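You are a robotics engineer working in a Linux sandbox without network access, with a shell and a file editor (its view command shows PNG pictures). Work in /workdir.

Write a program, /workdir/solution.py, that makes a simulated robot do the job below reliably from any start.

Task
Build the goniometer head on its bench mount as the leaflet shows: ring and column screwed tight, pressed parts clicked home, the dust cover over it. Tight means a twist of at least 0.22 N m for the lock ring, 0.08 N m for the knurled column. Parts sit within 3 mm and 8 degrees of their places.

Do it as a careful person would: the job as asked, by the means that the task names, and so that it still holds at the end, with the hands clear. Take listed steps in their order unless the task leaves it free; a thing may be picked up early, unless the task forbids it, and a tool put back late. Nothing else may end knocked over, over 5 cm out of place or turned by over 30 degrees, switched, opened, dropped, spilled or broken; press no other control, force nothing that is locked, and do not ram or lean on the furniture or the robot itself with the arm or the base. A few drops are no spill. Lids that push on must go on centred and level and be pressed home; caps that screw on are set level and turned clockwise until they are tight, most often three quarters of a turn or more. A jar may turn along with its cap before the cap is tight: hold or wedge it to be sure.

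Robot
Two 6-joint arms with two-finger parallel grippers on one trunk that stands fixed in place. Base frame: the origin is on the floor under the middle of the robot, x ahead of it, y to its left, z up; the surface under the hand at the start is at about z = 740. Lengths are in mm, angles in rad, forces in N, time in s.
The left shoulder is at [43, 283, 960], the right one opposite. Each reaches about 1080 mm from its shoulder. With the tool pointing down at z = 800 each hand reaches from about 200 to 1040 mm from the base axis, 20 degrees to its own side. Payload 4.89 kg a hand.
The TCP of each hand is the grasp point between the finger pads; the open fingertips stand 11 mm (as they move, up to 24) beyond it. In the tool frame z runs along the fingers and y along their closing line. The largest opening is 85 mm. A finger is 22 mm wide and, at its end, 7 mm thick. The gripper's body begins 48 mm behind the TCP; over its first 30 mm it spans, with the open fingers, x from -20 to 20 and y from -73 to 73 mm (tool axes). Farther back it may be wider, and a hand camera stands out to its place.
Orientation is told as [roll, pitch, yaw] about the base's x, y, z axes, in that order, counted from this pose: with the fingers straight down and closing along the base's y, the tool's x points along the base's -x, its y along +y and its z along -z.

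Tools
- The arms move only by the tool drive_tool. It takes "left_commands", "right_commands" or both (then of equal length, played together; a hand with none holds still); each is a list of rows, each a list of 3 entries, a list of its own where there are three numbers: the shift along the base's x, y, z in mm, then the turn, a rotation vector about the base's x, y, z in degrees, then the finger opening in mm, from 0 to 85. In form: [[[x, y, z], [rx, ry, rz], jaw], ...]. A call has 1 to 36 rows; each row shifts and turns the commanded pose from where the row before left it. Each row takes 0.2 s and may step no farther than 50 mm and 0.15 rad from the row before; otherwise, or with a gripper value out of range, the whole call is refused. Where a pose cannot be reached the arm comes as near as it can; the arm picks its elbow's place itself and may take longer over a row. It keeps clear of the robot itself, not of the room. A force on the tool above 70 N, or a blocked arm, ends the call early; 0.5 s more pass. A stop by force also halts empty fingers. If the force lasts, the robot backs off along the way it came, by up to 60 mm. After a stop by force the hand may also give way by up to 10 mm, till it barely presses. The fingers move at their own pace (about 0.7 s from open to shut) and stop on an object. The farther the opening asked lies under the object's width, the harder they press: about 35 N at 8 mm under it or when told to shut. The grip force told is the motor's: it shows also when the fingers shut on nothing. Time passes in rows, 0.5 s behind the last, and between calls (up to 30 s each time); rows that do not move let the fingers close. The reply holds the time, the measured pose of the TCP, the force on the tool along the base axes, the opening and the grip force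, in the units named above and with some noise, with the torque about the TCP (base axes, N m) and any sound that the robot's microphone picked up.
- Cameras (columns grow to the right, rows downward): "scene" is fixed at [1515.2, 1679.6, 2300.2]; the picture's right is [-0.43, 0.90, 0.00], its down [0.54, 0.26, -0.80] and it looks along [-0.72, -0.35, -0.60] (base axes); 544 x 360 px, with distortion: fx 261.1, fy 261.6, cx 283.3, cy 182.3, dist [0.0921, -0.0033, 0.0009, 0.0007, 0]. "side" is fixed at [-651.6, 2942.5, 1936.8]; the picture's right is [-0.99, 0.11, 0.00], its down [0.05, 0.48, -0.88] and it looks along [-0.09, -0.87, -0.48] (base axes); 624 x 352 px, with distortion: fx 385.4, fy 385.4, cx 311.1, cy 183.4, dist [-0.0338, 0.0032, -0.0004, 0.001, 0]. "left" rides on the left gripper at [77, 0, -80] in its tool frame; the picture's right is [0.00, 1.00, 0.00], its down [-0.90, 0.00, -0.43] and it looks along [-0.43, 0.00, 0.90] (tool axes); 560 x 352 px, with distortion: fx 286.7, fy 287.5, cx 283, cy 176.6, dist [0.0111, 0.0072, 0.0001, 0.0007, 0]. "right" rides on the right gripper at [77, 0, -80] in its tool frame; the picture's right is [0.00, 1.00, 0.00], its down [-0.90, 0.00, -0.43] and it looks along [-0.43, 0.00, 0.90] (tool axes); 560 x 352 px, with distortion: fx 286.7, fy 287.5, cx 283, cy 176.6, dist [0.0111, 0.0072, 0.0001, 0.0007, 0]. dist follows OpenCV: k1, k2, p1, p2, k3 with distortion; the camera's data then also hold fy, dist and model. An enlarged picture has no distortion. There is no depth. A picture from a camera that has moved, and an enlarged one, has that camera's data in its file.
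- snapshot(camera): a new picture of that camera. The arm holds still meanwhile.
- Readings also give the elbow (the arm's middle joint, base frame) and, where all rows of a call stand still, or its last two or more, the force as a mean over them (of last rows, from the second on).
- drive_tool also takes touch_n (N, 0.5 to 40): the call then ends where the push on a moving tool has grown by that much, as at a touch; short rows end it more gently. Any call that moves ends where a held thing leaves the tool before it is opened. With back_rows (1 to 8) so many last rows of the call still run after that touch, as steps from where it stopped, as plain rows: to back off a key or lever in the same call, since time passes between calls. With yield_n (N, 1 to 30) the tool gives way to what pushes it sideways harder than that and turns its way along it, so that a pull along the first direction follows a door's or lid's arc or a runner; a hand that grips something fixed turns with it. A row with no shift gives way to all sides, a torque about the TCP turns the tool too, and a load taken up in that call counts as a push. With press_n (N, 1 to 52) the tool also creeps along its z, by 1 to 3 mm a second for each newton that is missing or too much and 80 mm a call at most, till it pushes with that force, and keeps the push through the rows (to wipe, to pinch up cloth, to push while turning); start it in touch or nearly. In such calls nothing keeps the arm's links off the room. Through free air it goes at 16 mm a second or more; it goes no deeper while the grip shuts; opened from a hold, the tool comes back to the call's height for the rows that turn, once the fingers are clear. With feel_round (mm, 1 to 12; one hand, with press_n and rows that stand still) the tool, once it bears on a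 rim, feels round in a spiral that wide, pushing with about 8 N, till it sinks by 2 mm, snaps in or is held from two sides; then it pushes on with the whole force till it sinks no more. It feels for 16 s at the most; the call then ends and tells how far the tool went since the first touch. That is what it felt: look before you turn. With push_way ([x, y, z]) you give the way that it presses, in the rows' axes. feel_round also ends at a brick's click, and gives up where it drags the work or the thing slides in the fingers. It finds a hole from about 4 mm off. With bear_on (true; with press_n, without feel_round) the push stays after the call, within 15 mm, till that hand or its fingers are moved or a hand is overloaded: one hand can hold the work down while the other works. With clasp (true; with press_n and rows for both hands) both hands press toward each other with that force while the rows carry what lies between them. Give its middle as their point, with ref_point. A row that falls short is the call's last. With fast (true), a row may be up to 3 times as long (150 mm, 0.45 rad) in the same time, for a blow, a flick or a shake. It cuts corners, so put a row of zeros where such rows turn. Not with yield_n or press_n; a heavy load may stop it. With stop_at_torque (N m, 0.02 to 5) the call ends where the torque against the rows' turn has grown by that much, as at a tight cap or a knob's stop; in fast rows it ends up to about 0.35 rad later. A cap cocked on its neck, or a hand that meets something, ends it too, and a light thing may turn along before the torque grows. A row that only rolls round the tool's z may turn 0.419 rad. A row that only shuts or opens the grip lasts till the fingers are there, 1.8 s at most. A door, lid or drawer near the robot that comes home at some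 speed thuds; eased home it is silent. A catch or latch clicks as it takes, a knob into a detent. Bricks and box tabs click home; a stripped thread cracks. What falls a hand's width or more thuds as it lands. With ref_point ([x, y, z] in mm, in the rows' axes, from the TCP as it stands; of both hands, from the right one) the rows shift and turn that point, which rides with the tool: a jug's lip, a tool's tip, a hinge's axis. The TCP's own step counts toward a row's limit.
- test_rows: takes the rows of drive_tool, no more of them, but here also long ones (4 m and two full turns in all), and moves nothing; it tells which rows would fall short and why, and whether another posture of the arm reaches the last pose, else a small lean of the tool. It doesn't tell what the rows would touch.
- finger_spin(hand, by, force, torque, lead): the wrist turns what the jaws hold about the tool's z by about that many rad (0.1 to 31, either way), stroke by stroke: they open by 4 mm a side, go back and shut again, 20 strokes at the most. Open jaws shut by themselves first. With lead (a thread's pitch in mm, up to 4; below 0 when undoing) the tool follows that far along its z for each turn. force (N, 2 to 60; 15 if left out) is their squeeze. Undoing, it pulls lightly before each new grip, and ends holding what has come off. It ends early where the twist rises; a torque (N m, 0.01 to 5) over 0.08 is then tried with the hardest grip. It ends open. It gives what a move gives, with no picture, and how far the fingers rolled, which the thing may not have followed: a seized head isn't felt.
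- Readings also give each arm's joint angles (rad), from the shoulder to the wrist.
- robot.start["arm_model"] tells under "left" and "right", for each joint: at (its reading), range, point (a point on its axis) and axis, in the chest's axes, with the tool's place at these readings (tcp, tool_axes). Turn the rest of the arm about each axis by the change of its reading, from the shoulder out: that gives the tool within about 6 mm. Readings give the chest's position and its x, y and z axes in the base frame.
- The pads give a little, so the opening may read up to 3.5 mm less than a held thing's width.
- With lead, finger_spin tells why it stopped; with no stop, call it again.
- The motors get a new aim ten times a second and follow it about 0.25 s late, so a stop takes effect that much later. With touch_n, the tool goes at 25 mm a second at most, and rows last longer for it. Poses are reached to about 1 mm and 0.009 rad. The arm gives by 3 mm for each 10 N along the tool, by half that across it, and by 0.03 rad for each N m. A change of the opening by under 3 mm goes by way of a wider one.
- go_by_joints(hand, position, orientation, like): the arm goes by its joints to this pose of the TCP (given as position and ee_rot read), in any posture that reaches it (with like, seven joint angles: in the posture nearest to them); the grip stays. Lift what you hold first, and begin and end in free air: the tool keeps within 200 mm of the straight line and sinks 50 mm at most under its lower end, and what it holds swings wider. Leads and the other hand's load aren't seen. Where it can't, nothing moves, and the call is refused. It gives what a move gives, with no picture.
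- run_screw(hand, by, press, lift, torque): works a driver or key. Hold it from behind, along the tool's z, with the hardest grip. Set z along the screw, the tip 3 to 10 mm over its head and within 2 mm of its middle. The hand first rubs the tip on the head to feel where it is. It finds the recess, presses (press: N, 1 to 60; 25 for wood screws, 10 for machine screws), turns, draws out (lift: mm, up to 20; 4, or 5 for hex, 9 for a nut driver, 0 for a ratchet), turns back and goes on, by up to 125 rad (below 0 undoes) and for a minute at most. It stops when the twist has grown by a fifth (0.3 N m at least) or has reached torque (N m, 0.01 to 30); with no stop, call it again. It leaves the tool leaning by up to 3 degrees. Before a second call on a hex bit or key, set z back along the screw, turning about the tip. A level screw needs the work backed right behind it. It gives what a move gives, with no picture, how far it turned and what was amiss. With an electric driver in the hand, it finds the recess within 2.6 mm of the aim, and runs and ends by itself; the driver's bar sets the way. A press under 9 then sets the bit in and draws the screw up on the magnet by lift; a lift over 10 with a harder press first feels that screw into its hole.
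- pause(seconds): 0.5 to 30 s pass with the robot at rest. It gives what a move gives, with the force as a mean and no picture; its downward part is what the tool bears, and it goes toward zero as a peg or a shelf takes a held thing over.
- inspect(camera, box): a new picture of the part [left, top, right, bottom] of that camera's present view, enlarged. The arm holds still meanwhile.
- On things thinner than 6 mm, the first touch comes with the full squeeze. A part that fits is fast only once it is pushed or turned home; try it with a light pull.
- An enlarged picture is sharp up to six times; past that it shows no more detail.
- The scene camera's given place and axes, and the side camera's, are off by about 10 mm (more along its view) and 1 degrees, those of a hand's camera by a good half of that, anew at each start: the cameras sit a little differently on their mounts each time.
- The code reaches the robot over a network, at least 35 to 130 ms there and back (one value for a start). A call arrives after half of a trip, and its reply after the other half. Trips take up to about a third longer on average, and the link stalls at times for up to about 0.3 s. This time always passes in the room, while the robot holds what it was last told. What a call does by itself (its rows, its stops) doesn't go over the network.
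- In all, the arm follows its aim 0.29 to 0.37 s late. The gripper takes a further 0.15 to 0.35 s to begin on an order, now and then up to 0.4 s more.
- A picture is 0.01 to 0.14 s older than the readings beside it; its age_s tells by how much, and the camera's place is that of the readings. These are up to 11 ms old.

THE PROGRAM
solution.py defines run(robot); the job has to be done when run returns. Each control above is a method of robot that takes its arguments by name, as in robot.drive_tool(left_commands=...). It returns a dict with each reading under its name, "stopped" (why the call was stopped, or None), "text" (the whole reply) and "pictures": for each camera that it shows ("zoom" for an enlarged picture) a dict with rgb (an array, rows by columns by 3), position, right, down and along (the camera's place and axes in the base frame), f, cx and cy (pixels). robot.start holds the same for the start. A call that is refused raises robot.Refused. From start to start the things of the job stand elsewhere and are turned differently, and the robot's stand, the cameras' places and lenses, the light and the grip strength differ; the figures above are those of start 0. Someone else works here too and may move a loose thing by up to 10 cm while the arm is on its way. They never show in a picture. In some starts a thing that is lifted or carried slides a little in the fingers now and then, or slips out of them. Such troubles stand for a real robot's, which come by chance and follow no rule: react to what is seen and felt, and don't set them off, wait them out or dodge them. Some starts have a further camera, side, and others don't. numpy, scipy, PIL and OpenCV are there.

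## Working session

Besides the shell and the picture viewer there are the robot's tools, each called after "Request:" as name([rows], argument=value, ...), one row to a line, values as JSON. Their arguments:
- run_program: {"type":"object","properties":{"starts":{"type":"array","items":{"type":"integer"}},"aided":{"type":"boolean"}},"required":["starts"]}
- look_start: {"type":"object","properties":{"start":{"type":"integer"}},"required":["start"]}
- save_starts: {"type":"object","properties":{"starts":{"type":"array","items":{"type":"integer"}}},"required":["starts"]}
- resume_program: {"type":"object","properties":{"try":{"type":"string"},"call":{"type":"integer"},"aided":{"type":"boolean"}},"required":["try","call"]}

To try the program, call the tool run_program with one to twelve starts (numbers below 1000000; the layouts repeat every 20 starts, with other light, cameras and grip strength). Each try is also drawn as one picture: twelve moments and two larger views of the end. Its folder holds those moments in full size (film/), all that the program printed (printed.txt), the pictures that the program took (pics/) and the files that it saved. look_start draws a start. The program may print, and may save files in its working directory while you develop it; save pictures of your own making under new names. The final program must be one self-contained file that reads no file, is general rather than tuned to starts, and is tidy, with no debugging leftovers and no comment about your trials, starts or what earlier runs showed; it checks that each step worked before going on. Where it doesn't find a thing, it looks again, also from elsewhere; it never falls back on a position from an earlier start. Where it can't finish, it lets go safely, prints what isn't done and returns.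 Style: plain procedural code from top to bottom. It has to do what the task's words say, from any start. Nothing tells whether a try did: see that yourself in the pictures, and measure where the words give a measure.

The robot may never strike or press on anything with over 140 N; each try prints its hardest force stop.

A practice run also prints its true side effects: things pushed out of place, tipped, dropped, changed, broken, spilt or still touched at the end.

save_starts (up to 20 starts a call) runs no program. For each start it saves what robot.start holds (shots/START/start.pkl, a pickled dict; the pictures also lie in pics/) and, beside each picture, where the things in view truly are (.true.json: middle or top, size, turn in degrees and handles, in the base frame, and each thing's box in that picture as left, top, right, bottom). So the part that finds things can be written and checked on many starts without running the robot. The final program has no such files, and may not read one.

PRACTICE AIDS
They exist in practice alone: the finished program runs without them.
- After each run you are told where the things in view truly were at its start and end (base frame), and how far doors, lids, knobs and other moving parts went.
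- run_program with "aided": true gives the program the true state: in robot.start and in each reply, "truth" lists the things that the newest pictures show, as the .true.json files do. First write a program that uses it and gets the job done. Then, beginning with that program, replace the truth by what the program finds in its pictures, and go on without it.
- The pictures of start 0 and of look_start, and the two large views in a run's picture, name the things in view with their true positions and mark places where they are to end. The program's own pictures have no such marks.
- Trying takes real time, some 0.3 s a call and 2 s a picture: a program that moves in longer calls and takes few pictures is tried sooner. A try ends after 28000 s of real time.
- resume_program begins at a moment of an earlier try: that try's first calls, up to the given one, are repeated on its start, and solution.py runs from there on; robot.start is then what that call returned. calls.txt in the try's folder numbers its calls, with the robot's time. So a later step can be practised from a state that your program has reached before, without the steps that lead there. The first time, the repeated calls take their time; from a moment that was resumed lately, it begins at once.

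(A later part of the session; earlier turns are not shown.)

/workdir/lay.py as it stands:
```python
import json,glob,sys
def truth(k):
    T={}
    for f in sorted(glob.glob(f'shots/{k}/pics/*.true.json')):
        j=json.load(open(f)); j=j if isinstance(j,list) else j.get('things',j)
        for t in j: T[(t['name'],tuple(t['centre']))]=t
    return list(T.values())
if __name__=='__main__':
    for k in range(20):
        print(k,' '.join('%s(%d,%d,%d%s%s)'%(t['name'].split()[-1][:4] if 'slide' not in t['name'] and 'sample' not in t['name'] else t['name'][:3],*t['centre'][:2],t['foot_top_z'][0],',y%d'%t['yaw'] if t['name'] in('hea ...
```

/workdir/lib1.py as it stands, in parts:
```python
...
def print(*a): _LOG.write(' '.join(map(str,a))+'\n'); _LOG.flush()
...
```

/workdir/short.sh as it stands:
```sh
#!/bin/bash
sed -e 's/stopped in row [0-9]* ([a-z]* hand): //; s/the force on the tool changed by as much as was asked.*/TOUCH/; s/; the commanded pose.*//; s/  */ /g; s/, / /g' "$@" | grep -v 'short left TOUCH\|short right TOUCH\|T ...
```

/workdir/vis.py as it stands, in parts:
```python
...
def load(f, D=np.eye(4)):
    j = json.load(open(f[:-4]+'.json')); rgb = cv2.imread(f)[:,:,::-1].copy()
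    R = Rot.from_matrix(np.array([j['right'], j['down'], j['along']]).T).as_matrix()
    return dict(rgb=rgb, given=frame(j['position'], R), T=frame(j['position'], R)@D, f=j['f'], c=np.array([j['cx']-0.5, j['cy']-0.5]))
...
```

View /workdir/start0/pics/000_scene.png

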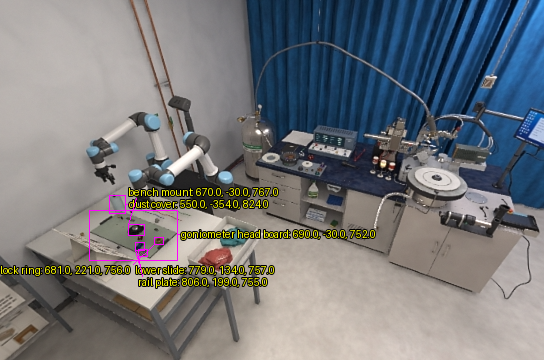

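```bash
cd /workdir && python3 lay.py; python3 - <<'E'
import pickle
s=pickle.load(open('/workdir/shots/0/start.pkl','rb'))
print(s.keys())
import json
print(json.dumps(s['arm_model']['left']))
print(json.dumps(s['arm_model']['right']))
E
ls runs | tail -30
```

```text
0 moun(670,-30,748) cove(550,-354,738,T7) base(526,31,740,y156) colu(861,-354,740) ring(681,221,748) low(779,134,748,y102) ora(620,-280,760) cup(840,-2,738,T90) plat(806,199,748,y-25) pin(541,-237,740) pin(628,-232,748) upp(718,73,748,y125)
1 moun(570,20,748) cove(708,-294,738,T8) base(598,173,748,y119) ring(596,255,748) low(519,268,748,y47) ora(520,-230,760) cup(485,1,748) plat(681,-96,748,y81) pin(538,208,748) pin(649,18,748)
2 moun(570,-30,748) cove(663,-249,748) base(708,-108,748,y56) colu(754,-370,740) ring(469,36,748) low(615,127,748,y-90) ora(520,-280,760) cup(650,77,748) plat(711,18,748,y159) upp(568,62,748,y-40)
3 moun(570,20,748) cove(425,-225,739,T7) base(715,-120,748,y93) colu(690,-319,740) ring(689,136,748) low(453,127,740,y-45,T14) ora(520,-230,760) plat(528,195,748,y-9) pin(694,-54,748) upp(448,-17,740,y167,T17)
4 moun(570,-30,748) cove(377,-258,740) base(448,164,738,y59,T18) colu(715,-7,748) ring(684,121,748) low(576,176,748,y-5) ora(520,-280,760) plat(457,1,740,y176,T17) pin(711,47,748) pin(470,-359,740) upp(659,-100,748,y-24)
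5 moun(620,-30,748) cove(719,-255,748) base(604,-155,748,y-88) colu(681,-153,748) ring(744,15,748) low(555,192,748,y-112) ora(570,-280,760) cup(432,-136,740) plat(478,-80,740,y-10) pin(721,135,748) pin(699,-117,748) upp(738,268,748,y137)
6 moun(620,-30,748) cove(732,-189,748) base(769,219,748,y-116) ring(610,73,748) low(565,156,748,y90) ora(570,-280,760) cup(670,-362,740) plat(498,224,740,y-139,T12) pin(495,-227,739,T90) pin(790,-82,738,T90)
7 moun(570,-30,748) cove(617,-258,748) base(666,22,748,y30) colu(596,143,748) ring(473,261,748) low(398,-136,740,y-66) ora(520,-280,760) cup(738,-26,736,T90) plat(418,-7,740,y106) pin(555,-367,740) upp(533,179,748,y68)
8 moun(570,20,748) cove(349,-219,740) base(389,161,740,y7) colu(543,-148,748) ring(488,207,748) low(689,94,748,y-93) ora(520,-230,760) cup(508,-211,748) plat(645,-126,748,y-76) pin(587,-302,740) pin(650,-213,748) upp(551,266,748,y-17)
9 moun(670,20,748) cove(854,-281,739,T7) base(662,151,748,y-112) colu(620,-284,748) ring(706,288,748) low(773,147,748,y-140) ora(620,-230,760) cup(804,5,748) plat(777,255,748,y-71) pin(614,115,748) pin(573,-308,739,T90) upp(582,327,748,y125)
10 moun(670,20,748) cove(536,-150,738,T9) base(780,88,748,y-110) colu(579,-315,740) ring(520,125,740) low(684,273,748,y-121) ora(620,-230,760) cup(725,-95,748) plat(544,293,740,y-90) pin(760,211,748) pin(679,-329,740) upp(670,-121,748,y163)
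11 moun(670,-30,748) cove(705,-236,748) base(817,-41,748,y-97) colu(598,-365,740) ring(728,218,748) low(574,-85,748,y136) ora(620,-280,760) cup(522,56,740) plat(815,259,748,y91) pin(782,-1,748) pin(511,-169,740) upp(766,119,748,y116)
12 moun(620,20,748) cove(426,-95,740) base(707,309,748,y42) colu(637,220,748) ring(549,117,748) low(379,244,740,y29) ora(570,-230,760) cup(589,-315,740) plat(464,0,740,y162) pin(551,-169,748) pin(635,159,748) upp(466,104,740,y-48)
13 moun(620,20,748) cove(694,-350,740) base(713,82,748,y105) colu(768,-240,748) ring(649,187,748) low(498,267,740,y-151,T13) ora(570,-230,760) cup(499,-191,740) plat(503,-84,740,y-11,T14) pin(625,-135,748) upp(684,-97,748,y156)
14 moun(620,-80,748) cove(786,-342,740,T12) base(742,12,748,y6) colu(792,-217,734,T82) ring(528,102,748) low(755,237,740,y113,T17) ora(570,-330,760) cup(690,-283,748) plat(504,-260,740,y97,T21) pin(581,-232,748) pin(539,-109,748) upp(604,14,748,y95)
15 moun(570,-80,748) cove(698,-291,748) base(577,141,748,y23) colu(690,-212,748) ring(443,200,738,T12) low(710,-26,748,y38) cup(528,-268,748) plat(615,-230,748,y3) pin(627,-348,748) pin(451,-237,740) upp(468,37,748,y9)
16 moun(620,-30,748) cove(579,-407,740) base(594,164,748,y-169) colu(479,58,740) ring(673,186,748) low(749,243,748,y56) ora(570,-280,760) cup(518,37,748) plat(733,-123,748,y-75) pin(486,-105,739,T90)
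17 moun(670,20,748) cove(789,-207,748) base(543,-73,740,y-91,T15) colu(707,-60,748) ring(789,121,748) low(588,342,740,y117,T13) ora(605,-130,756) cup(679,-234,748) plat(767,-73,748,y8) pin(518,-199,740) upp(600,110,748,y27)
18 moun(670,20,748) cove(781,-264,748) base(752,-121,748,y-8) colu(615,-308,740) ring(549,29,739,T14) low(581,316,748,y-70) ora(620,-230,760) plat(782,26,748,y-43) pin(653,-81,748) pin(851,-269,740) upp(471,143,740,y158)
19 moun(620,-30,748) cove(728,-172,748) base(721,39,748,y93) colu(690,-292,748) ring(715,265,748) low(512,219,748,y134) ora(570,-280,760) cup(768,-53,748) plat(625,187,748,y146) pin(494,-105,740) pin(542,-96,748) upp(591,-132,748,y153)
dict_keys(['stopped', 'text', 'clock', 'left_position', 'left_ee_rot', 'left_contact_force', 'left_moment', 'left_opening', 'left_grip_force', 'left_joint angles', 'left_elbow', 'right_position', 'right_ee_rot', 'right_contact_force', 'right_moment', 'right_opening', 'right_grip_force', 'right_joint angles', 'right_elbow', 'chest position', 'chest axes', 'pictures', 'arm_model'])
{"at": [0.12392, 0.29636, 0.0, 1.45159, 1.74812, 1.5708, 0.12374], "range": [[-2.96706, 2.96706], [-1.65806, 1.95477], [0.0, 0.0], [0.03491, 2.86234], [-1.15192, 4.76475], [-2.96706, 2.96706], [-3.05433, 3.05433]], "point": [[60.0, 420.0, 0.0], [43.0, 283.1, 0.0], [43.0, 283.1, 0.0], [182.3, 397.7, 406.5], [565.2, 350.0, 337.4], [549.5, 224.0, 337.4], [648.7, 211.7, 237.4]], "axis": [[0.0, 0.0, -1.0], [0.1236, 0.9923, 0.0], [0.0, 0.0, 0.0], [0.1236, 0.9923, 0.0], [-0.1236, -0.9923, 0.0], [0.9923, -0.1236, 0.0001], [-0.0001, 0.0001, 1.0]], "slides": [false, false, false, false, false, false, false], "tcp": [648.8, 211.6, 95.4], "tool_axes": [[-1.0, 0.0001, -0.0001], [0.0001, 1.0, -0.0001], [0.0001, -0.0001, -1.0]]}
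{"at": [-0.09948, -0.0192, 0.0, 1.84481, 1.82561, 1.5708, -0.09948], "range": [[-2.96706, 2.96706], [-1.65806, 1.95477], [0.0, 0.0], [0.03491, 2.86234], [-1.15192, 4.76475], [-2.96706, 2.96706], [-3.05433, 3.05433]], "point": [[60.0, -420.0, 0.0], [73.7, -282.7, 0.0], [73.7, -282.7, 0.0], [52.6, -412.2, 424.9], [430.1, -449.9, 326.1], [442.7, -323.5, 326.1], [542.2, -333.4, 226.1]], "axis": [[0.0, 0.0, 1.0], [0.0993, 0.9951, 0.0], [0.0, 0.0, 0.0], [0.0993, 0.9951, 0.0], [-0.0993, -0.9951, 0.0], [-0.9951, 0.0993, 0.0], [0.0, 0.0001, -1.0]], "slides": [false, false, false, false, false, false, false], "tcp": [542.2, -333.4, 84.1], "tool_axes": [[-1.0, 0.0, 0.0], [0.0, 1.0, 0.0001], [0.0, 0.0001, -1.0]]}
003_start1
004_start0
005_start11
006_start0
006_start1
006_start11
007_start16
007_start8
008_start19
009_start19
010_start19
011_start39
011_start59
011_start79
012_start39
012_start59
012_start79
013_start100
013_start101
013_start103
013_start104
013_start106
013_start107
013_start109
013_start114
013_start115
013_start116
013_start117
013_start118
014_start19
```

```bash
cd /workdir && ./short.sh runs/012_start39/log.txt | cut -c1-150 | awk 'NR<=125' | grep -v regrip | head -110
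```

```text
grip base left 10.6 [720.8 38.1 779.7] [0.0 0.003 -1.518] F [-0.2 0.3 0.0] M [0.01 -0.06 -0.03] op 25.9 33.5 | 
 home_in 2 [-0.3 -0.21 0.7 ]
over t25.1 [ 0.36 0.27 8.3 0.11 -0.11 -0.1 ] F [-0.6 0.1 -0.8] M [-0.01 0.0 -0.02] op 25.9 33.9 | 
 touch t26.7 [-0.34 -0.03 0.1 0.11 -0.11 -0.1 ] F [0.2 0.2 0.1] M [-0.04 0.01 0.02] op 25.9 33.9 | 
 press12 t29.0 [-0.2 -0.09 -0. 0. 0. -0.1 ] F [-3.4 1.8 13.2] M [0.03 0.17 -0.02] op 25.9 33.9 | 
 unload t30.4 [-0.41 -0.13 0.1 0.11 -0.17 -0.1 ] F [2.1 0.3 0.5] M [0.03 -0.06 0.01] op 25.9 34.2 | 
 T head base [620.0 -30.0 795.0] [780.0 810.0] yaw -90.0 tilt 0 {}
grip ring left 44.5 [715.1 264.8 773.9] [0.005 -0.003 -0.007] F [-0.9 -0.2 0.1] M [0.04 -0.01 -0.03] op 49.5 33.5 | 
 home_in 5 [ 0.03 0.4 -0.2 ]
 touch t65.2 [-0.08 0.08 3.8 0.17 -0.12 -0.4 ] F [-0.1 -0.1 -1.7] M [-0.01 0.0 0.02] op 49.5 33.2 | TOUCH
 fast -5.80 t75.5 [ 0.57 -0.05 3. 0.19 0.43 175.38] F [-3.3 1.0 2.6] M [0.03 -0.04 0.04] op 49.7 33.8 | 
 T lock ring [620.0 -30.0 786.0] [777.0 794.0] yaw 17.0 tilt 0 {}
 fast -6.29 t81.4 [ 1.2 -0.43 2.1 0.24 0.36 156.59] F [4.2 0.4 0.2] M [-0.24 0.03 0.03] op 50.1 33.9 | left hand out of reach approached as far as the
 T lock ring [620.0 -30.0 785.0] [777.0 794.0] yaw -11.0 tilt 0 {}
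 fast -6.29 t86.5 [ 0.35 0. 2.6 0.01 -0.74 156.59] F [1.1 5.9 1.3] M [0.21 0.01 0.01] op 49.9 33.1 | left hand out of reach approached as far as the a
 T lock ring [620.0 -30.0 785.0] [777.0 794.0] yaw -11.0 tilt 0 {}
 fast -6.29 t91.9 [ 0.08 -0.03 3.4 -0.04 -0.97 156.59] F [1.7 2.9 2.1] M [-0.01 0.07 -0.03] op 50.1 33.1 | left hand out of reach approached as far as
 T lock ring [620.0 -30.0 785.0] [777.0 794.0] yaw -12.0 tilt 0 {}
 fast -6.29 t97.2 [ 0.02 0.27 3.6 -0.11 -1.28 156.07] F [2.8 3.3 2.0] M [-0.02 0.04 -0.01] op 49.9 33.6 | left hand out of reach approached as far as 
 T lock ring [620.0 -30.0 785.0] [777.0 794.0] yaw -12.0 tilt 0 {}
 fast -6.29 t102.5 [ -0.05 0.04 4.41 -0.16 -1.52 156.18] F [1.6 3.8 2.2] M [-0.04 0.04 -0.02] op 50.0 33.3 | left hand out of reach approached as far 
 T lock ring [620.0 -30.0 785.0] [777.0 794.0] yaw -12.0 tilt 0 {}
 fast -6.29 t107.8 [ -0.21 0.03 4.61 -0.22 -1.83 156.18] F [2.0 2.9 -0.5] M [0.0 0.0 0.01] op 49.8 33.4 | left hand out of reach approached as far as 
 T lock ring [620.0 -30.0 785.0] [777.0 794.0] yaw -12.0 tilt 0 {}
 fast -6.29 t112.7 [ -0.08 -0.23 5.51 -0.5 -2.34 155.89] F [2.9 9.2 2.2] M [-0.07 0.07 -0.04] op 50.1 33.8 | left hand out of reach approached as far 
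 T lock ring [620.0 -30.0 785.0] [777.0 794.0] yaw -12.0 tilt 0 {}
 tight 155.71222768222742 [-0.05 0.0 -0.03]
 tight 155.71222768222742 [0.0 0.01 0.01]
 tight 155.240448225944 [0.01 0.03 0.0]
 tight 155.23613209985504 [0.02 -0.01 -0.01]
 tight 154.89623214585887 [-0.02 -0.03 0.0]
 tight 154.89562378260413 [0.01 -0.02 0.05]
 tight 154.535924550569 [0.03 0.03 0.03]
 tight 154.54352602177045 [0.02 0.02 -0.01]
 tight 154.53724679670214 [0.01 0.05 -0.03]
 tight 154.17853012278485 [0.01 -0.01 -0.02]
 tight 154.11363764733142 [0.06 0.01 0.01]
 tight 153.82661146180124 [0.03 -0.02 0.0]
 tight 153.54008989122494 [-0.06 -0.05 -0.02]
 tight 153.53304662554183 [0.0 0.0 -0.03]
 T lock ring [612.0 -45.0 786.0] [777.0 795.0] yaw -15.0 tilt 1 {}
 short left None [609.2 -48.8 989.3] [620.85 188.8 990. ]
grip rail left 179.7 [621.0 189.1 772.0] [0.0 -0.005 -0.597] F [0.7 0.0 0.2] M [-0.01 -0.02 -0.01] op 29.9 33.9 | 
 T head base [612.0 -45.0 795.0] [780.0 810.0] yaw -91.0 tilt 0 {}
 home_in 5 [0.3 0.48 0.5 ]
 touch t199.6 [ 0.21 -0. 2.2 0.4 0.23 -0.42] F [-0.1 1.2 -1.1] M [0.08 0.03 0.0] op 29.9 33.9 | heard: snap TOUCH
 press18 t201.8 [ 0.11 -0.33 1.4 0.11 -0. -0.42] F [-3.9 0.9 18.4] M [0.03 0.12 0.02] op 29.9 33.7 | 
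 unload t203.3 [-0.27 -0.03 1.4 0.11 -0.06 -0.42] F [1.8 -1.5 -0.1] M [-0.08 -0.08 0.01] op 29.9 33.8 | 
 T rail plate [612.0 -41.0 811.0] [804.0 818.0] yaw -91.0 tilt 0 {}
grip lower left 218.2 [510.7 217.3 769.2] [-0.01 -0.002 -0.799] F [-1.2 0.3 3.3] M [0.02 -0.03 0.01] op 50.1 33.7 | 
 T head base [612.0 -45.0 795.0] [780.0 810.0] yaw -91.0 tilt 0 {}
 home_in 5 [-0.23 0.38 -0.12]
 touch t239.3 [ 0.41 -0.05 1.02 0.29 0.06 0.21] F [0.2 -0.2 0.5] M [-0.03 0.0 0.0] op 50.1 33.2 | TOUCH
on t240.7 [ 0.41 33.05 1.02 0.29 0.06 0.21] F [0.0 -0.2 0.4] M [0.01 -0.01 -0.01] op 50.1 33.1 | 
in t243.2 [ 0.92 -0.89 1.73 0.69 0. 0.32] F [1.2 5.1 -0.8] M [0.23 -0.04 0.03] op 50.1 33.8 | 
 unload t244.6 [ 0.96 -0.93 1.84 0.57 -0.11 0.32] F [1.1 3.0 -1.3] M [0.12 -0.07 0.02] op 50.1 34.0 | 
 unload t246.1 [ 0.76 -0.7 1.73 0.4 -0.11 0.27] F [2.4 1.5 1.1] M [0.08 -0.05 -0.01] op 50.1 34.2 | 
 unload t247.5 [ 1.12 -0.96 1.72 0.52 0. 0.27] F [0.5 1.8 -0.6] M [0.14 -0.01 0.05] op 50.1 33.7 | 
 T lower slide [608.0 -45.0 821.0] [811.0 830.0] yaw -91.0 tilt 0 {}
grip pin left 259.2 [498.4 -104.6 782.7] [0.002 0.002 0.002] F [-0.1 -1.1 -0.8] M [0.0 0.0 0.01] op 11.7 34.1 | 
 T head base [612.0 -45.0 795.0] [780.0 810.0] yaw -91.0 tilt 0 {}
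 home_in 1 [ 0.35 0.01 -0.39]
over t270.0 [-0.23 0.48 9.41 0.17 0.29 -0.02] F [0.5 0.1 -0.1] M [-0.03 -0.01 0.0] op 11.7 33.4 | 
 touch t271.6 [ 0.08 -0.21 5.01 0.17 0.29 -0.02] F [0.1 0.2 -0.4] M [0.0 0.02 -0.02] op 11.7 33.3 | TOUCH
 press14 t273.9 [ 0.01 -0.96 0.02 0.11 0.4 -0.02] F [-3.1 1.3 12.3] M [0.06 0.1 -0.03] op 11.7 33.7 | heard: snap
 unload t275.3 [-0.01 -0.74 0.21 0. 0.29 -0.02] F [1.0 0.4 2.5] M [0.01 -0.05 0.02] op 11.7 34.0 | 
 T lower slide [609.0 -45.0 821.0] [811.0 830.0] yaw -92.0 tilt 0 {}
 T stop pin [613.0 -24.0 820.0] [805.0 835.0] yaw 14.0 tilt 0 {}
 T stop pin [541.0 -97.0 763.0] [748.0 778.0] yaw -38.0 tilt 0 {}
grip upper left 287.7 [582.1 -142.3 779.2] [0.009 0.005 1.096] F [-13.4 8.2 32.7] M [0.27 0.88 -0.11] op 29.9 33.8 | 
 T head base [612.0 -45.0 795.0] [780.0 810.0] yaw -92.0 tilt 0 {}
 home_in 5 [-0.41 -0.04 3.55]
 touch t306.8 [-0.63 -0.49 -0.37 0. 0.11 -0.01] F [-0.2 -0.4 1.9] M [0.0 -0.04 -0.01] op 29.9 33.1 | TOUCH
on t308.3 [-33.73 -0.39 -0.37 0. 0.11 -0.01] F [0.6 0.5 1.4] M [-0.03 -0.03 -0.02] op 29.9 34.0 | 
in t309.7 [-28.54 0.04 0.31 -0.06 0.69 -0.18] F [-0.7 -0.5 0.5] M [-0.02 0.1 -0.04] op 29.9 33.5 | TOUCH
in t315.5 [-17.84 0.34 -0.68 -0.12 0.69 0.28] F [-0.5 -1.0 0.4] M [0.05 -0.01 0.02] op 30.3 33.5 | 
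 T upper slide [596.0 -44.0 833.0] [823.0 843.0] yaw 88.0 tilt 0 {}
 T stop pin [613.0 -23.0 820.0] [805.0 835.0] yaw 14.0 tilt 0 {}
 T stop pin [542.0 -97.0 763.0] [748.0 778.0] yaw -38.0 tilt 0 {}
grip pin left 325.1 [537.1 -97.0 790.6] [0.0 -0.004 0.007] F [-0.3 -0.1 -0.8] M [0.01 0.0 0.02] op 12.0 33.6 | 
 T head base [613.0 -45.0 795.0] [780.0 810.0] yaw -92.0 tilt 0 {}
 home_in 2 [-0.11 -0.18 -1.08]
over t336.4 [ 0.28 0.02 10.1 -0.23 -0.23 -0.01] F [-4.7 -2.5 24.1] M [-0.05 -0.02 -0.04] op 11.5 33.9 | 
 touch t337.7 [-0.52 1.21 9.15 0.17 0.4 0.11] F [-1.1 0.6 3.5] M [0.06 -0.01 0.0] op 11.5 33.9 | TOUCH
 press14 t355.0 [-0.83 -0.71 7.54 0.52 0.51 -0.81] F [-0.4 1.7 7.1] M [0.09 -0.01 -0.01] op 11.5 33.2 | the left tool went since the first touch: [-0.
 unload t356.4 [-0.76 -0.82 7.85 -0. 0.4 0.11] F [0.3 -0.3 1.0] M [0.0 -0.01 0.01] op 11.5 33.6 | 
 T upper slide [601.0 -45.0 833.0] [823.0 843.0] yaw 91.0 tilt 0 {}
 T stop pin [613.0 -24.0 820.0] [805.0 835.0] yaw 15.0 tilt 0 {}
 T stop pin [541.0 -39.0 754.0] [746.0 762.0] yaw -84.0 tilt 90 {}
grip column right 372.6 [690.1 -292.7 786.0] [0.005 0.007 0.0] F [-0.4 -0.9 1.3] M [0.02 -0.05 0.03] op 22.0 34.0 | 
 T upper slide [601.0 -45.0 833.0] [823.0 843.0] yaw 91.0 tilt 0 {}
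 home_in 5 [ 0.23 -0.2 0.8 ]
over t388.2 [-0.42 0.28 10.2 0.11 0.29 -0.11] F [1.0 0.5 -0.1] M [0.01 0.01 0.02] op 22.0 33.3 | 
 touch t390.0 [-0.12 0.68 4.6 0.11 0.29 -0.11] F [0.8 -0.5 0.7] M [-0.03 0.02 0.03] op 22.0 33.7 | TOUCH
 dn t391.4 [-0.12 0.35 4.5 0.23 0.29 -0.12] F [-0.5 1.3 1.4] M [0.08 0.04 0.02] op 22.0 34.1 | 
 dn t392.9 [-0.02 0.45 4.5 0.23 0.29 -0.12] F [-1.3 -0.3 4.6] M [0.09 0.07 0.0] op 22.0 34.2 | 
 fast 5.80 t402.2 [ 0.06 0.47 1.3 0.21 0.07 -143.3 ] F [0.5 0.2 0.0] M [-0.02 -0.05 0.0] op 22.1 33.4 | 
 T knurled column [601.0 -45.0 853.0] [838.0 868.0] yaw 57.0 tilt 0 {}
 fast 11.60 t412.1 [ -0.41 0.79 0.2 0.29 0.1 -143.12] F [0.4 0.0 1.1] M [0.03 0.0 0.02] op 22.0 33.5 | 
 T knurled column [600.0 -45.0 852.0] [837.0 867.0] yaw 86.0 tilt 0 {}
 fast 17.39 t422.8 [ -0.52 0.56 -1.8 0.5 0.17 -143.12] F [-0.5 0.4 -0.3] M [0.03 0.02 -0.02] op 21.3 33.5 | 
 T knurled column [600.0 -44.0 851.0] [836.0 867.0] yaw 114.0 tilt 1 {}
 fast 23.20 t432.6 [ -0.01 0.41 -2.5 0.62 -0.19 -143.47] F [-0.7 0.2 2.4] M [-0.06 0.0 0.01] op 21.5 33.9 | 
 T knurled column [601.0 -45.0 850.0] [835.0 866.0] yaw 142.0 tilt 0 {}
 fast 25.01 t440.7 [-0.26 -0.37 -3.6 0.05 0.13 85.03] F [-0.1 -3.5 -0.3] M [-0.14 0.02 -0.06] op 21.7 34.1 | the torque grew by the amount asked
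 T knurled column [601.0 -46.0 850.0] [835.0 865.0] yaw 37.0 tilt 0 {}
 tight 82.2767516750569 [0.01 0.01 0.02] 
 tight 79.1254870167077 [0.0 -0.02 0.02] 
 T rail plate [613.0 -41.0 811.0] [804.0 818.0] yaw -90.0 tilt 0 {}
 T knurled column [601.0 -45.0 850.0] [835.0 865.0] yaw 31.0 tilt 0 {}
```

```bash
cd /workdir && for r in 010_start19 011_start59 011_start79 012_start59 012_start79 014_start19; do echo == $r; grep -h -E "fast|slow|tight" runs/$r/log.txt | ./short.sh | sed -E 's/\[[^]]*\] F \[[^]]*\]//; s/op .*\|//' | cut -c1-90 | tail -22 | tr '\n' ';' | cut -c1-1300; echo; done; ls runs/009_start19 runs/008_start19; grep -n -i "tight\|turn" runs/009_start19/log.txt | ./short.sh | head -50 | cut -c1-140
```

```text
== 010_start19

== 011_start59

== 011_start79

== 012_start59
 tight 153.949530602519 [0.05 0.02 0.0]; tight 153.9515533738645 [0.05 0.07 0.06]; tight 153.6512749208794 [0.03 0.02 -0.01]; fast 5.80 t404.1  M [0.02 -0.01 0.02]  ; fast 11.59 t415.2  M [0.04 -0.01 0.01]  ; fast 17.40 t425.6  M [-0.06 0.04 0.02]  ; fast 23.20 t436.5  M [0.01 0.11 0.05]  ; fast 25.24 t445.1  M [-0.03 0.03 -0.1]  the torque grew by the amount asked; tight 72.70855618350242 [0.02 0.0 0.03] ; tight 69.61461976998534 [-0.03 -0.01 0.02] ; tight 66.69262163346428 [0.01 0.03 0.0] ; tight 63.42687182848403 [-0.01 0.04 0.02] ; tight 60.619457004151776 [0.06 0.06 0.05] ; tight 57.697398556046046 [0.15 0.12 0.15] ; tight 55.119111461842834 [0.21 0.21 0.2] ; tight 52.08267962155063 [0.21 0.21 0.22] ; tight 48.702040509428045 [0.2 0.22 0.2] ; tight 46.12375276032251 [0.14 0.19 0.22] ; tight 42.80062608887629 [0.18 0.19 0.14] ; tight 39.82193312426491 [0.14 0.18 0.09] ; tight 36.669495521962894 [0.13 0.16 0.13] ; tight 33.804713737567695 [0.2 0.21 0.19] ;

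== 012_start79
 tight 153.82740072101825 [-0.03 0.0 0.0]; tight 153.82740072101825 [0.01 -0.04 0.02]; tight 153.52122519384412 [0.06 0.03 0.03]; tight 153.36542821539504 [0.03 0.02 0.03]; fast 5.80 t397.3  M [0.04 -0.12 0.02]  ; fast 11.60 t408.2  M [0.02 0.0 0.03]  ; fast 17.40 t418.7  M [-0.04 -0.04 0.03]  ; fast 22.79 t429.5  M [0.0 0.05 0.0]  the torque grew by the amount asked; tight -122.5556873506466 [0.07 -0.01 0.0] ; tight -125.36322545820306 [0.05 0.03 -0.01] ; tight -128.2851988893609 [0.02 0.01 0.05] ; tight -131.4936941057353 [0.05 0.03 0.03] ; tight -134.6447372562024 [0.05 0.09 0.06] ; tight -137.33728810550733 [0.08 0.07 0.09] ; tight -140.20275407846373 [0.11 0.09 0.09] ; tight -143.4112507330941 [0.04 0.06 0.08] ; tight -146.3906482953883 [0.06 0.04 0.04] ; tight -149.5991596167956 [0.02 0.04 0.03] ; tight -152.5785867949114 [0.02 0.01 0.03] ; tight -152.57846264723185 [0.07 0.02 0.02] ; tight -153.0938332424216 [-0.03 -0.03 0.02] ; tight -153.0890367575144 [0.04 0.01 -0.01] ;

== 014_start19

runs/008_start19:
calls.txt
film
film.png
log.pkl
pics
printed.txt
solution.py

runs/009_start19:
calls.txt
film
film.png
log.pkl
pics
printed.txt
solution.pygrep: runs/010_start19/log.txt: No such file or directory
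grep: runs/011_start59/log.txt: No such file or directory
grep: runs/011_start79/log.txt: No such file or directory
grep: runs/009_start19/log.txt: No such file or directory
```

```bash
cd /workdir && for r in 009_start19 010_start19 011_start59 011_start79; do echo == $r; grep -h -E "fast|slow|tight|turn|spin|tq" runs/$r/printed.txt | ./short.sh | sed -E 's/\[[^]]*\] F \[[^]]*\]//; s/op .*\|//' | cut -c1-70 | head -34 | tr '\n' ';' | cut -c1-1100; echo; done; grep -h "feel\|first touch" runs/*/printed.txt runs/*/log.txt | tail -3 | cut -c100-500; head -12 runs/014_start19/calls.txt
```

```text
== 009_start19
spin t158.4  M [0.0 0.01 -0.01]  fingers rolled: 6.283 strokes: 3;spin t189.1  M [0.04 0.02 0.04]  fingers rolled: 6.283 strokes: 3;spin t219.9  M [0.01 0.03 -0.04]  fingers rolled: 6.283 strokes: 3;spin t250.9  M [0.04 0.0 0.01]  fingers rolled: 6.283 strokes: 3;spin t273.8  M [-0.02 -0.03 0.0]  fingers rolled: 0.0 strokes: 2 stopp;spin t287.4  M [0.0 0.02 -0.01]  fingers rolled: 0.0 strokes: 2 stoppe;turn t290.8  M [0.0 -0.1 0.02]  ;turn t292.5  M [0.19 -0.05 0.12]  ;turn t294.2  M [0.32 -0.08 0.06]  ;turn t296.0  M [0.05 0.04 0.29]  ;turn t297.7  M [-0.06 0.07 0.3]  ;turn t299.5  M [0.33 -0.12 0.11]  ;turn t301.2  M [-0.22 0.09 0.34]  ;turn t303.1  M [-0.19 0.1 0.32]  ;turn t304.8  M [-0.08 0.08 0.41]  ;turn t306.6  M [0.11 -0.04 0.44]  ;turn t308.4  M [-0.15 0.09 0.46]  ;turn t310.1  M [0.28 -0.17 0.33]  ;turn t311.8  M [-0.19 0.13 0.55]  ;turn t313.6  M [0.16 -0.13 0.46]  ;turn t316.2  M [-0.2 0.15 0.29]  ;turn t318.0  M [-0.03 0.11 0.4]  ;turn t319.7  M [-0.19 0.12 0.28]  ;turn t321.5  M [-0.2 0.11 0.13]  ;turn t323.2  M [-0.07 0.07 0.22]  ;turn t324.9  M [-0.03 0.01 0.27]  ;tu

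== 010_start19

== 011_start59
spin t125.9  M [-0.02 0.03 0.01]  fingers rolled: 18.85 strokes: 7;spin t428.7  M [0.04 -0.04 0.01]  fingers rolled: 0.0 strokes: 0 stopp;spin t431.1  M [0.0 0.01 -0.05]  fingers rolled: 0.0 strokes: 0 stoppe;spin t433.6  M [0.0 0.0 -0.03]  fingers rolled: 0.0 strokes: 0 stopped;

== 011_start79
spin t125.1  M [0.0 0.0 -0.02]  fingers rolled: 18.85 strokes: 7;spin t406.1  M [0.03 0.02 -0.01]  fingers rolled: 0.0 strokes: 0 stopp;spin t408.4  M [0.03 -0.01 0.02]  fingers rolled: 0.0 strokes: 0 stopp;spin t410.7  M [0.01 -0.01 -0.02]  fingers rolled: 0.0 strokes: 0 stop;

11.5 33.2 | the left tool went since the first touch: [-0.3, -2.6, -1.6]
21.8 | the left tool went since the first touch: [1.4, 2.1, -5.7] heard: snap stopped in row 8 (left hand): it sank and bears again, or is held from two sides; the commanded pose is now the measured one
.8 41.0 | the left tool went since the first touch: [0.2, -0.1, -2.9] heard: snap stopped in row 8 (left hand): it sank and bears again, or is held from two sides; the commanded pose is now the measured one
1 1.9 s drive_tool
2 3.3 s drive_tool
3 7.4 s drive_tool
4 8.9 s drive_tool
5 11.1 s drive_tool
6 11.1 s inspect
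7 15.5 s drive_tool
8 15.5 s inspect
9 18.3 s drive_tool
10 18.3 s inspect
11 21.1 s drive_tool
12 21.1 s inspect
```

```bash
cd /workdir && for r in 011_start59 011_start79; do echo == $r; ./short.sh runs/$r/printed.txt | sed -n '/^spin t12/,/^grip rail/p' | sed -E 's/ F \[[^]]*\]//; s/op .*\|//' | cut -c1-100 | head -36 ; done; ./short.sh runs/010_start19/printed.txt | head -5 | cut -c1-150
```

```text
== 011_start59
spin t125.9 [ -0.5 0.24 2. -0.18 0.81 -179.62] M [-0.02 0.03 0.01]  fingers rolled: 18.85 strokes: 7
 T head base [620.0 -30.0 795.0] [780.0 810.0] yaw -90.0 tilt 0 {}
 T lock ring [620.0 -30.0 783.0] [775.0 792.0] yaw -9.0 tilt 0 {}
undo t129.2 [ -0.4 0.24 2. -0.19 0.8 -178.93] M [0.06 -0.05 -0.04]  
undo t130.8 [ -0.44 0.14 2. -0.28 0.8 -177.9 ] M [-0.04 -0.03 -0.03]  
undo t132.3 [ -0.44 0.13 2. -0.29 0.79 -176.99] M [0.0 0.1 -0.03]  
undo t133.9 [ -0.44 0.13 2. -0.29 0.78 -175.95] M [-0.06 -0.06 0.0]  
undo t135.5 [ -0.45 0.13 2. -0.3 0.78 -174.98] M [0.03 0.05 -0.01]  
undo t137.1 [ -0.45 0.1 2. -0.3 0.68 -174.12] M [-0.05 0.03 -0.05]  
undo t138.6 [ -0.45 0.12 2. -0.31 0.76 -173.09] M [0.0 0.06 0.02]  
undo t140.2 [ -0.36 0.12 2. -0.31 0.76 -171.89] M [-0.04 -0.04 -0.01]  
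undo t141.8 [ -0.39 0.11 2. -0.4 0.74 -171.03] M [-0.02 -0.05 -0.01]  
undo t143.4 [ -0.39 0.11 2. -0.41 0.74 -170. ] M [0.05 -0.02 -0.02]  
redo t146.6 [ -0.36 0.26 2. 0.15 -0.78 165.3 ] M [-0.05 0.04 0.01]  
 T head base [620.0 -30.0 795.0] [780.0 810.0] yaw -90.0 tilt 0 {}
 T lock ring [620.0 -30.0 783.0] [775.0 792.0] yaw -24.0 tilt 0 {}
grip rail left 162.1 [621.6 190.1 772.1] [0.002 0.004 -0.599] M [0.0 0.03 0.01]  
== 011_start79
spin t125.1 [ 2.74 0.31 2.08 0.63 0.72 179.91] M [0.0 0.0 -0.02]  fingers rolled: 18.85 strokes: 7
 T head base [620.0 -30.0 795.0] [780.0 810.0] yaw -90.0 tilt 0 {}
 T lock ring [620.0 -30.0 783.0] [775.0 792.0] yaw -10.0 tilt 0 {}
undo t128.0 [ 2.75 0.34 2.18 -0.62 -0.81 -179.1 ] M [0.03 0.08 0.02]  
undo t129.5 [ 2.75 0.39 2.18 -0.61 -0.81 -178.13] M [-0.03 0.11 0.0]  
undo t131.0 [ 2.75 0.44 2.18 -0.6 -0.81 -177.1 ] M [0.18 -0.1 -0.04]  
undo t132.5 [ 2.75 0.49 2.18 -0.59 -0.81 -176.12] M [-0.06 -0.16 -0.05]  
undo t134.0 [ 2.75 0.54 2.28 -0.58 -0.81 -175.09] M [-0.03 -0.14 -0.02]  
undo t135.4 [ 2.75 0.58 2.28 -0.57 -0.81 -174.17] M [-0.06 -0.13 -0.05]  
undo t136.9 [ 2.75 0.63 2.28 -0.56 -0.82 -173.2 ] M [0.02 0.06 -0.04]  
undo t138.4 [ 2.75 0.68 2.28 -0.55 -0.82 -172.17] M [0.03 0.0 -0.03]  
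undo t139.9 [ 2.7 0.62 2.27 -0.71 -0.83 -171.19] M [0.08 -0.04 -0.03]  
undo t141.4 [ 2.69 0.67 2.27 -0.7 -0.83 -170.22] M [0.11 0.02 0.05]  
redo t144.5 [ 2.66 -0.37 2.17 0.82 0.48 165.13] M [0.52 -0.09 -0.04]  
 T head base [620.0 -30.0 795.0] [780.0 810.0] yaw -90.0 tilt 0 {}
 T lock ring [620.0 -30.0 783.0] [775.0 792.0] yaw -25.0 tilt 0 {}
 short left None [619. 185.9 800.9] [620.85 189.8 803. ]
grip rail left 159.8 [621.0 192.8 773.9] [0.0 -0.003 -0.592] M [0.04 -0.03 0.0]  
grip rail left 214.6 [621.6 190.8 773.2] [0.0 0.003 -0.597] F [0.0 -0.4 0.1] M [0.0 0.04 0.02] op 30.1 29.4 | 
over t225.3 [-1.3 -0.35 7.8 -0.11 0.23 0.01] F [-0.5 0.4 0.5] M [0.02 -0.01 0.0] op 30.1 30.0 | 
 dn t226.9 [-0.3 0.55 6.7 -0.11 0.23 0.01] F [-1.3 -0.2 -1.0] M [0.01 0.01 -0.01] op 30.1 29.9 | 
 dn t228.4 [-0.5 0.75 6. -0.11 0.23 0.01] F [-0.2 -0.6 1.4] M [-0.02 0.0 0.0] op 30.1 30.7 | 
 dn t229.9 [-0.35 0.75 6. -0.11 0.11 0.01] F [0.1 -0.4 3.0] M [-0.01 -0.01 0.02] op 30.1 30.0 | 
```

```bash
cd /workdir && cat f6.py f5.py | head -60; python3 - <<'E'
import lay
for k in (2,5):
    for t in lay.truth(k):
        if 'cover' in t['name']: print(t)
E
```

```text
from dev import *
Ds=pickle.load(open('D.pkl','rb'))
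only=[a for a in sys.argv[1:] if not a.isdigit()]
for k in [int(a) for a in sys.argv[1:] if a.isdigit()]:
    L=data(k); tr={t['name']:t for t in L[-1]['truth']}; built['mount']=truth_pose(tr['bench mount']); scenery['board']=built['mount']; o=[]
    l=tr['goniometer head leaflet']; scenery['leaflet']=frame(*l['centre'][:2],740,l['yaw']+90)@frame(-94)
    for i,l in enumerate(L):
        if l['tag'][0]!='A': continue
        t=l['tag'][1]; kind=KIND[t['name']]; vs=[vw(x,Ds[k,l['hand']]) for x in L[i:i+2]]; t0=time.time()
        if only and kind not in only: continue
        near=np.array(t['centre'])
        f=sightings(kind,vs,True,near,True)+(sightings(kind,vs,False,near,True) if kind!='cover' else [])
        if not f: o.append(kind+' NONE'); continue
        q,_,T=max(f,key=lambda f:f[0])
        q2=max([x[0] for x in f if norm((inv(T)@x[2])[:3,2]-[0,0,1])>0.4 or (kind not in ROUND and abs(wrapped(2*yaw_of(inv(T)@x[2])))>30)],default=0)
        d=centre_of(kind,T)-near; dt=tilt_of(T)-t['tilt']; dy=0 if kind in ROUND else wrapped(yaw_of(T)-t['yaw']-90)
        if kind=='upper': dy=wrapped(2*dy)/2
        o.append('%s %.2f/%.2f%s'%(kind[:3],q,q2,' BAD(%.1f,%.1f,%.1f t%.0f/%d y%.0f)'%(*d,dt,t['tilt'],dy) if np.abs(d).max()>1.0 or abs(dt)>2 or abs(dy)>2 else '')+(' %.0fs'%(time.time()-t0) if time.time()-t0>8 else ''))
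    print(k,' | '.join(o),flush=True)
from dev import *
Ds=pickle.load(open('D.pkl','rb'))
def crop(m,v,T,kind,k):
    c=project(v,centre_of(kind,T)); c=(np.array([559,349])-c)*k; r=SHAPES[kind]['radius']*1.25*v['f']/put(inv(v['T']),T[:3,3])[2]*k
    return cv2.resize(cv2.getRectSubPix(m,(int(2*r),int(2*r)),tuple(map(float,c))),(280,280),interpolation=cv2.INTER_AREA)
rows=[]
for kind,ks in [(a.split(':')[0],[int(x) for x in a.split(':')[1].split(',')]) for a in sys.argv[1:]]:
  for k in ks:
    L=data(k); ls=[l for l in L if l['tag'][0] in 'ABC' and l['tag'][1]['name']==NAME[kind]]; t=ls[0]['tag'][1]; ls=[l for l in ls if l['tag'][1]==t]
    vs=[vw(l,Ds[k,l['hand']]) for l in ls]
    T=truth_pose(t)
    if t['tilt']>60: T=max([fit(SHAPES[kind],T,vs,(5,5,0.3,.01,.01,.2)) for s,T in locate(SHAPES[kind],[frame(*t['centre'][:2],740,y)@resting_ways(kind)[1] for y in range(0,360,10)],vs[0],5)[:4]],key=lambda f:f[1])[0]
    T,q=fit(SHAPES[kind],T,vs,(5,5,0.3,.01,.01,.1),(1,0.6,0.4,0.4)); print(kind,k,q,centre_of(kind,T)-t['centre'],tilt_of(T))
    vs=(vs+vs[:1])[:3]
    rows.append(np.hstack([crop(draw(it,v,k=3,gamma=0.55),v,T,kind,3) for v in vs for it in ([],[(SHAPES[kind],T)])]))
cv2.imwrite('v/a.png',np.vstack(rows))
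{'name': 'dust cover', 'centre': [663.0, -249.0, 828.0], 'size': [78.0, 78.0, 160.0], 'yaw': -105.0, 'tilt': 0, 'foot_top_z': [748.0, 908.0], 'box': [257, 73, 268, 93]}
{'name': 'dust cover', 'centre': [719.0, -255.0, 828.0], 'size': [78.0, 78.0, 160.0], 'yaw': -109.0, 'tilt': 0, 'foot_top_z': [748.0, 908.0], 'box': [146, 84, 160, 107]}
```

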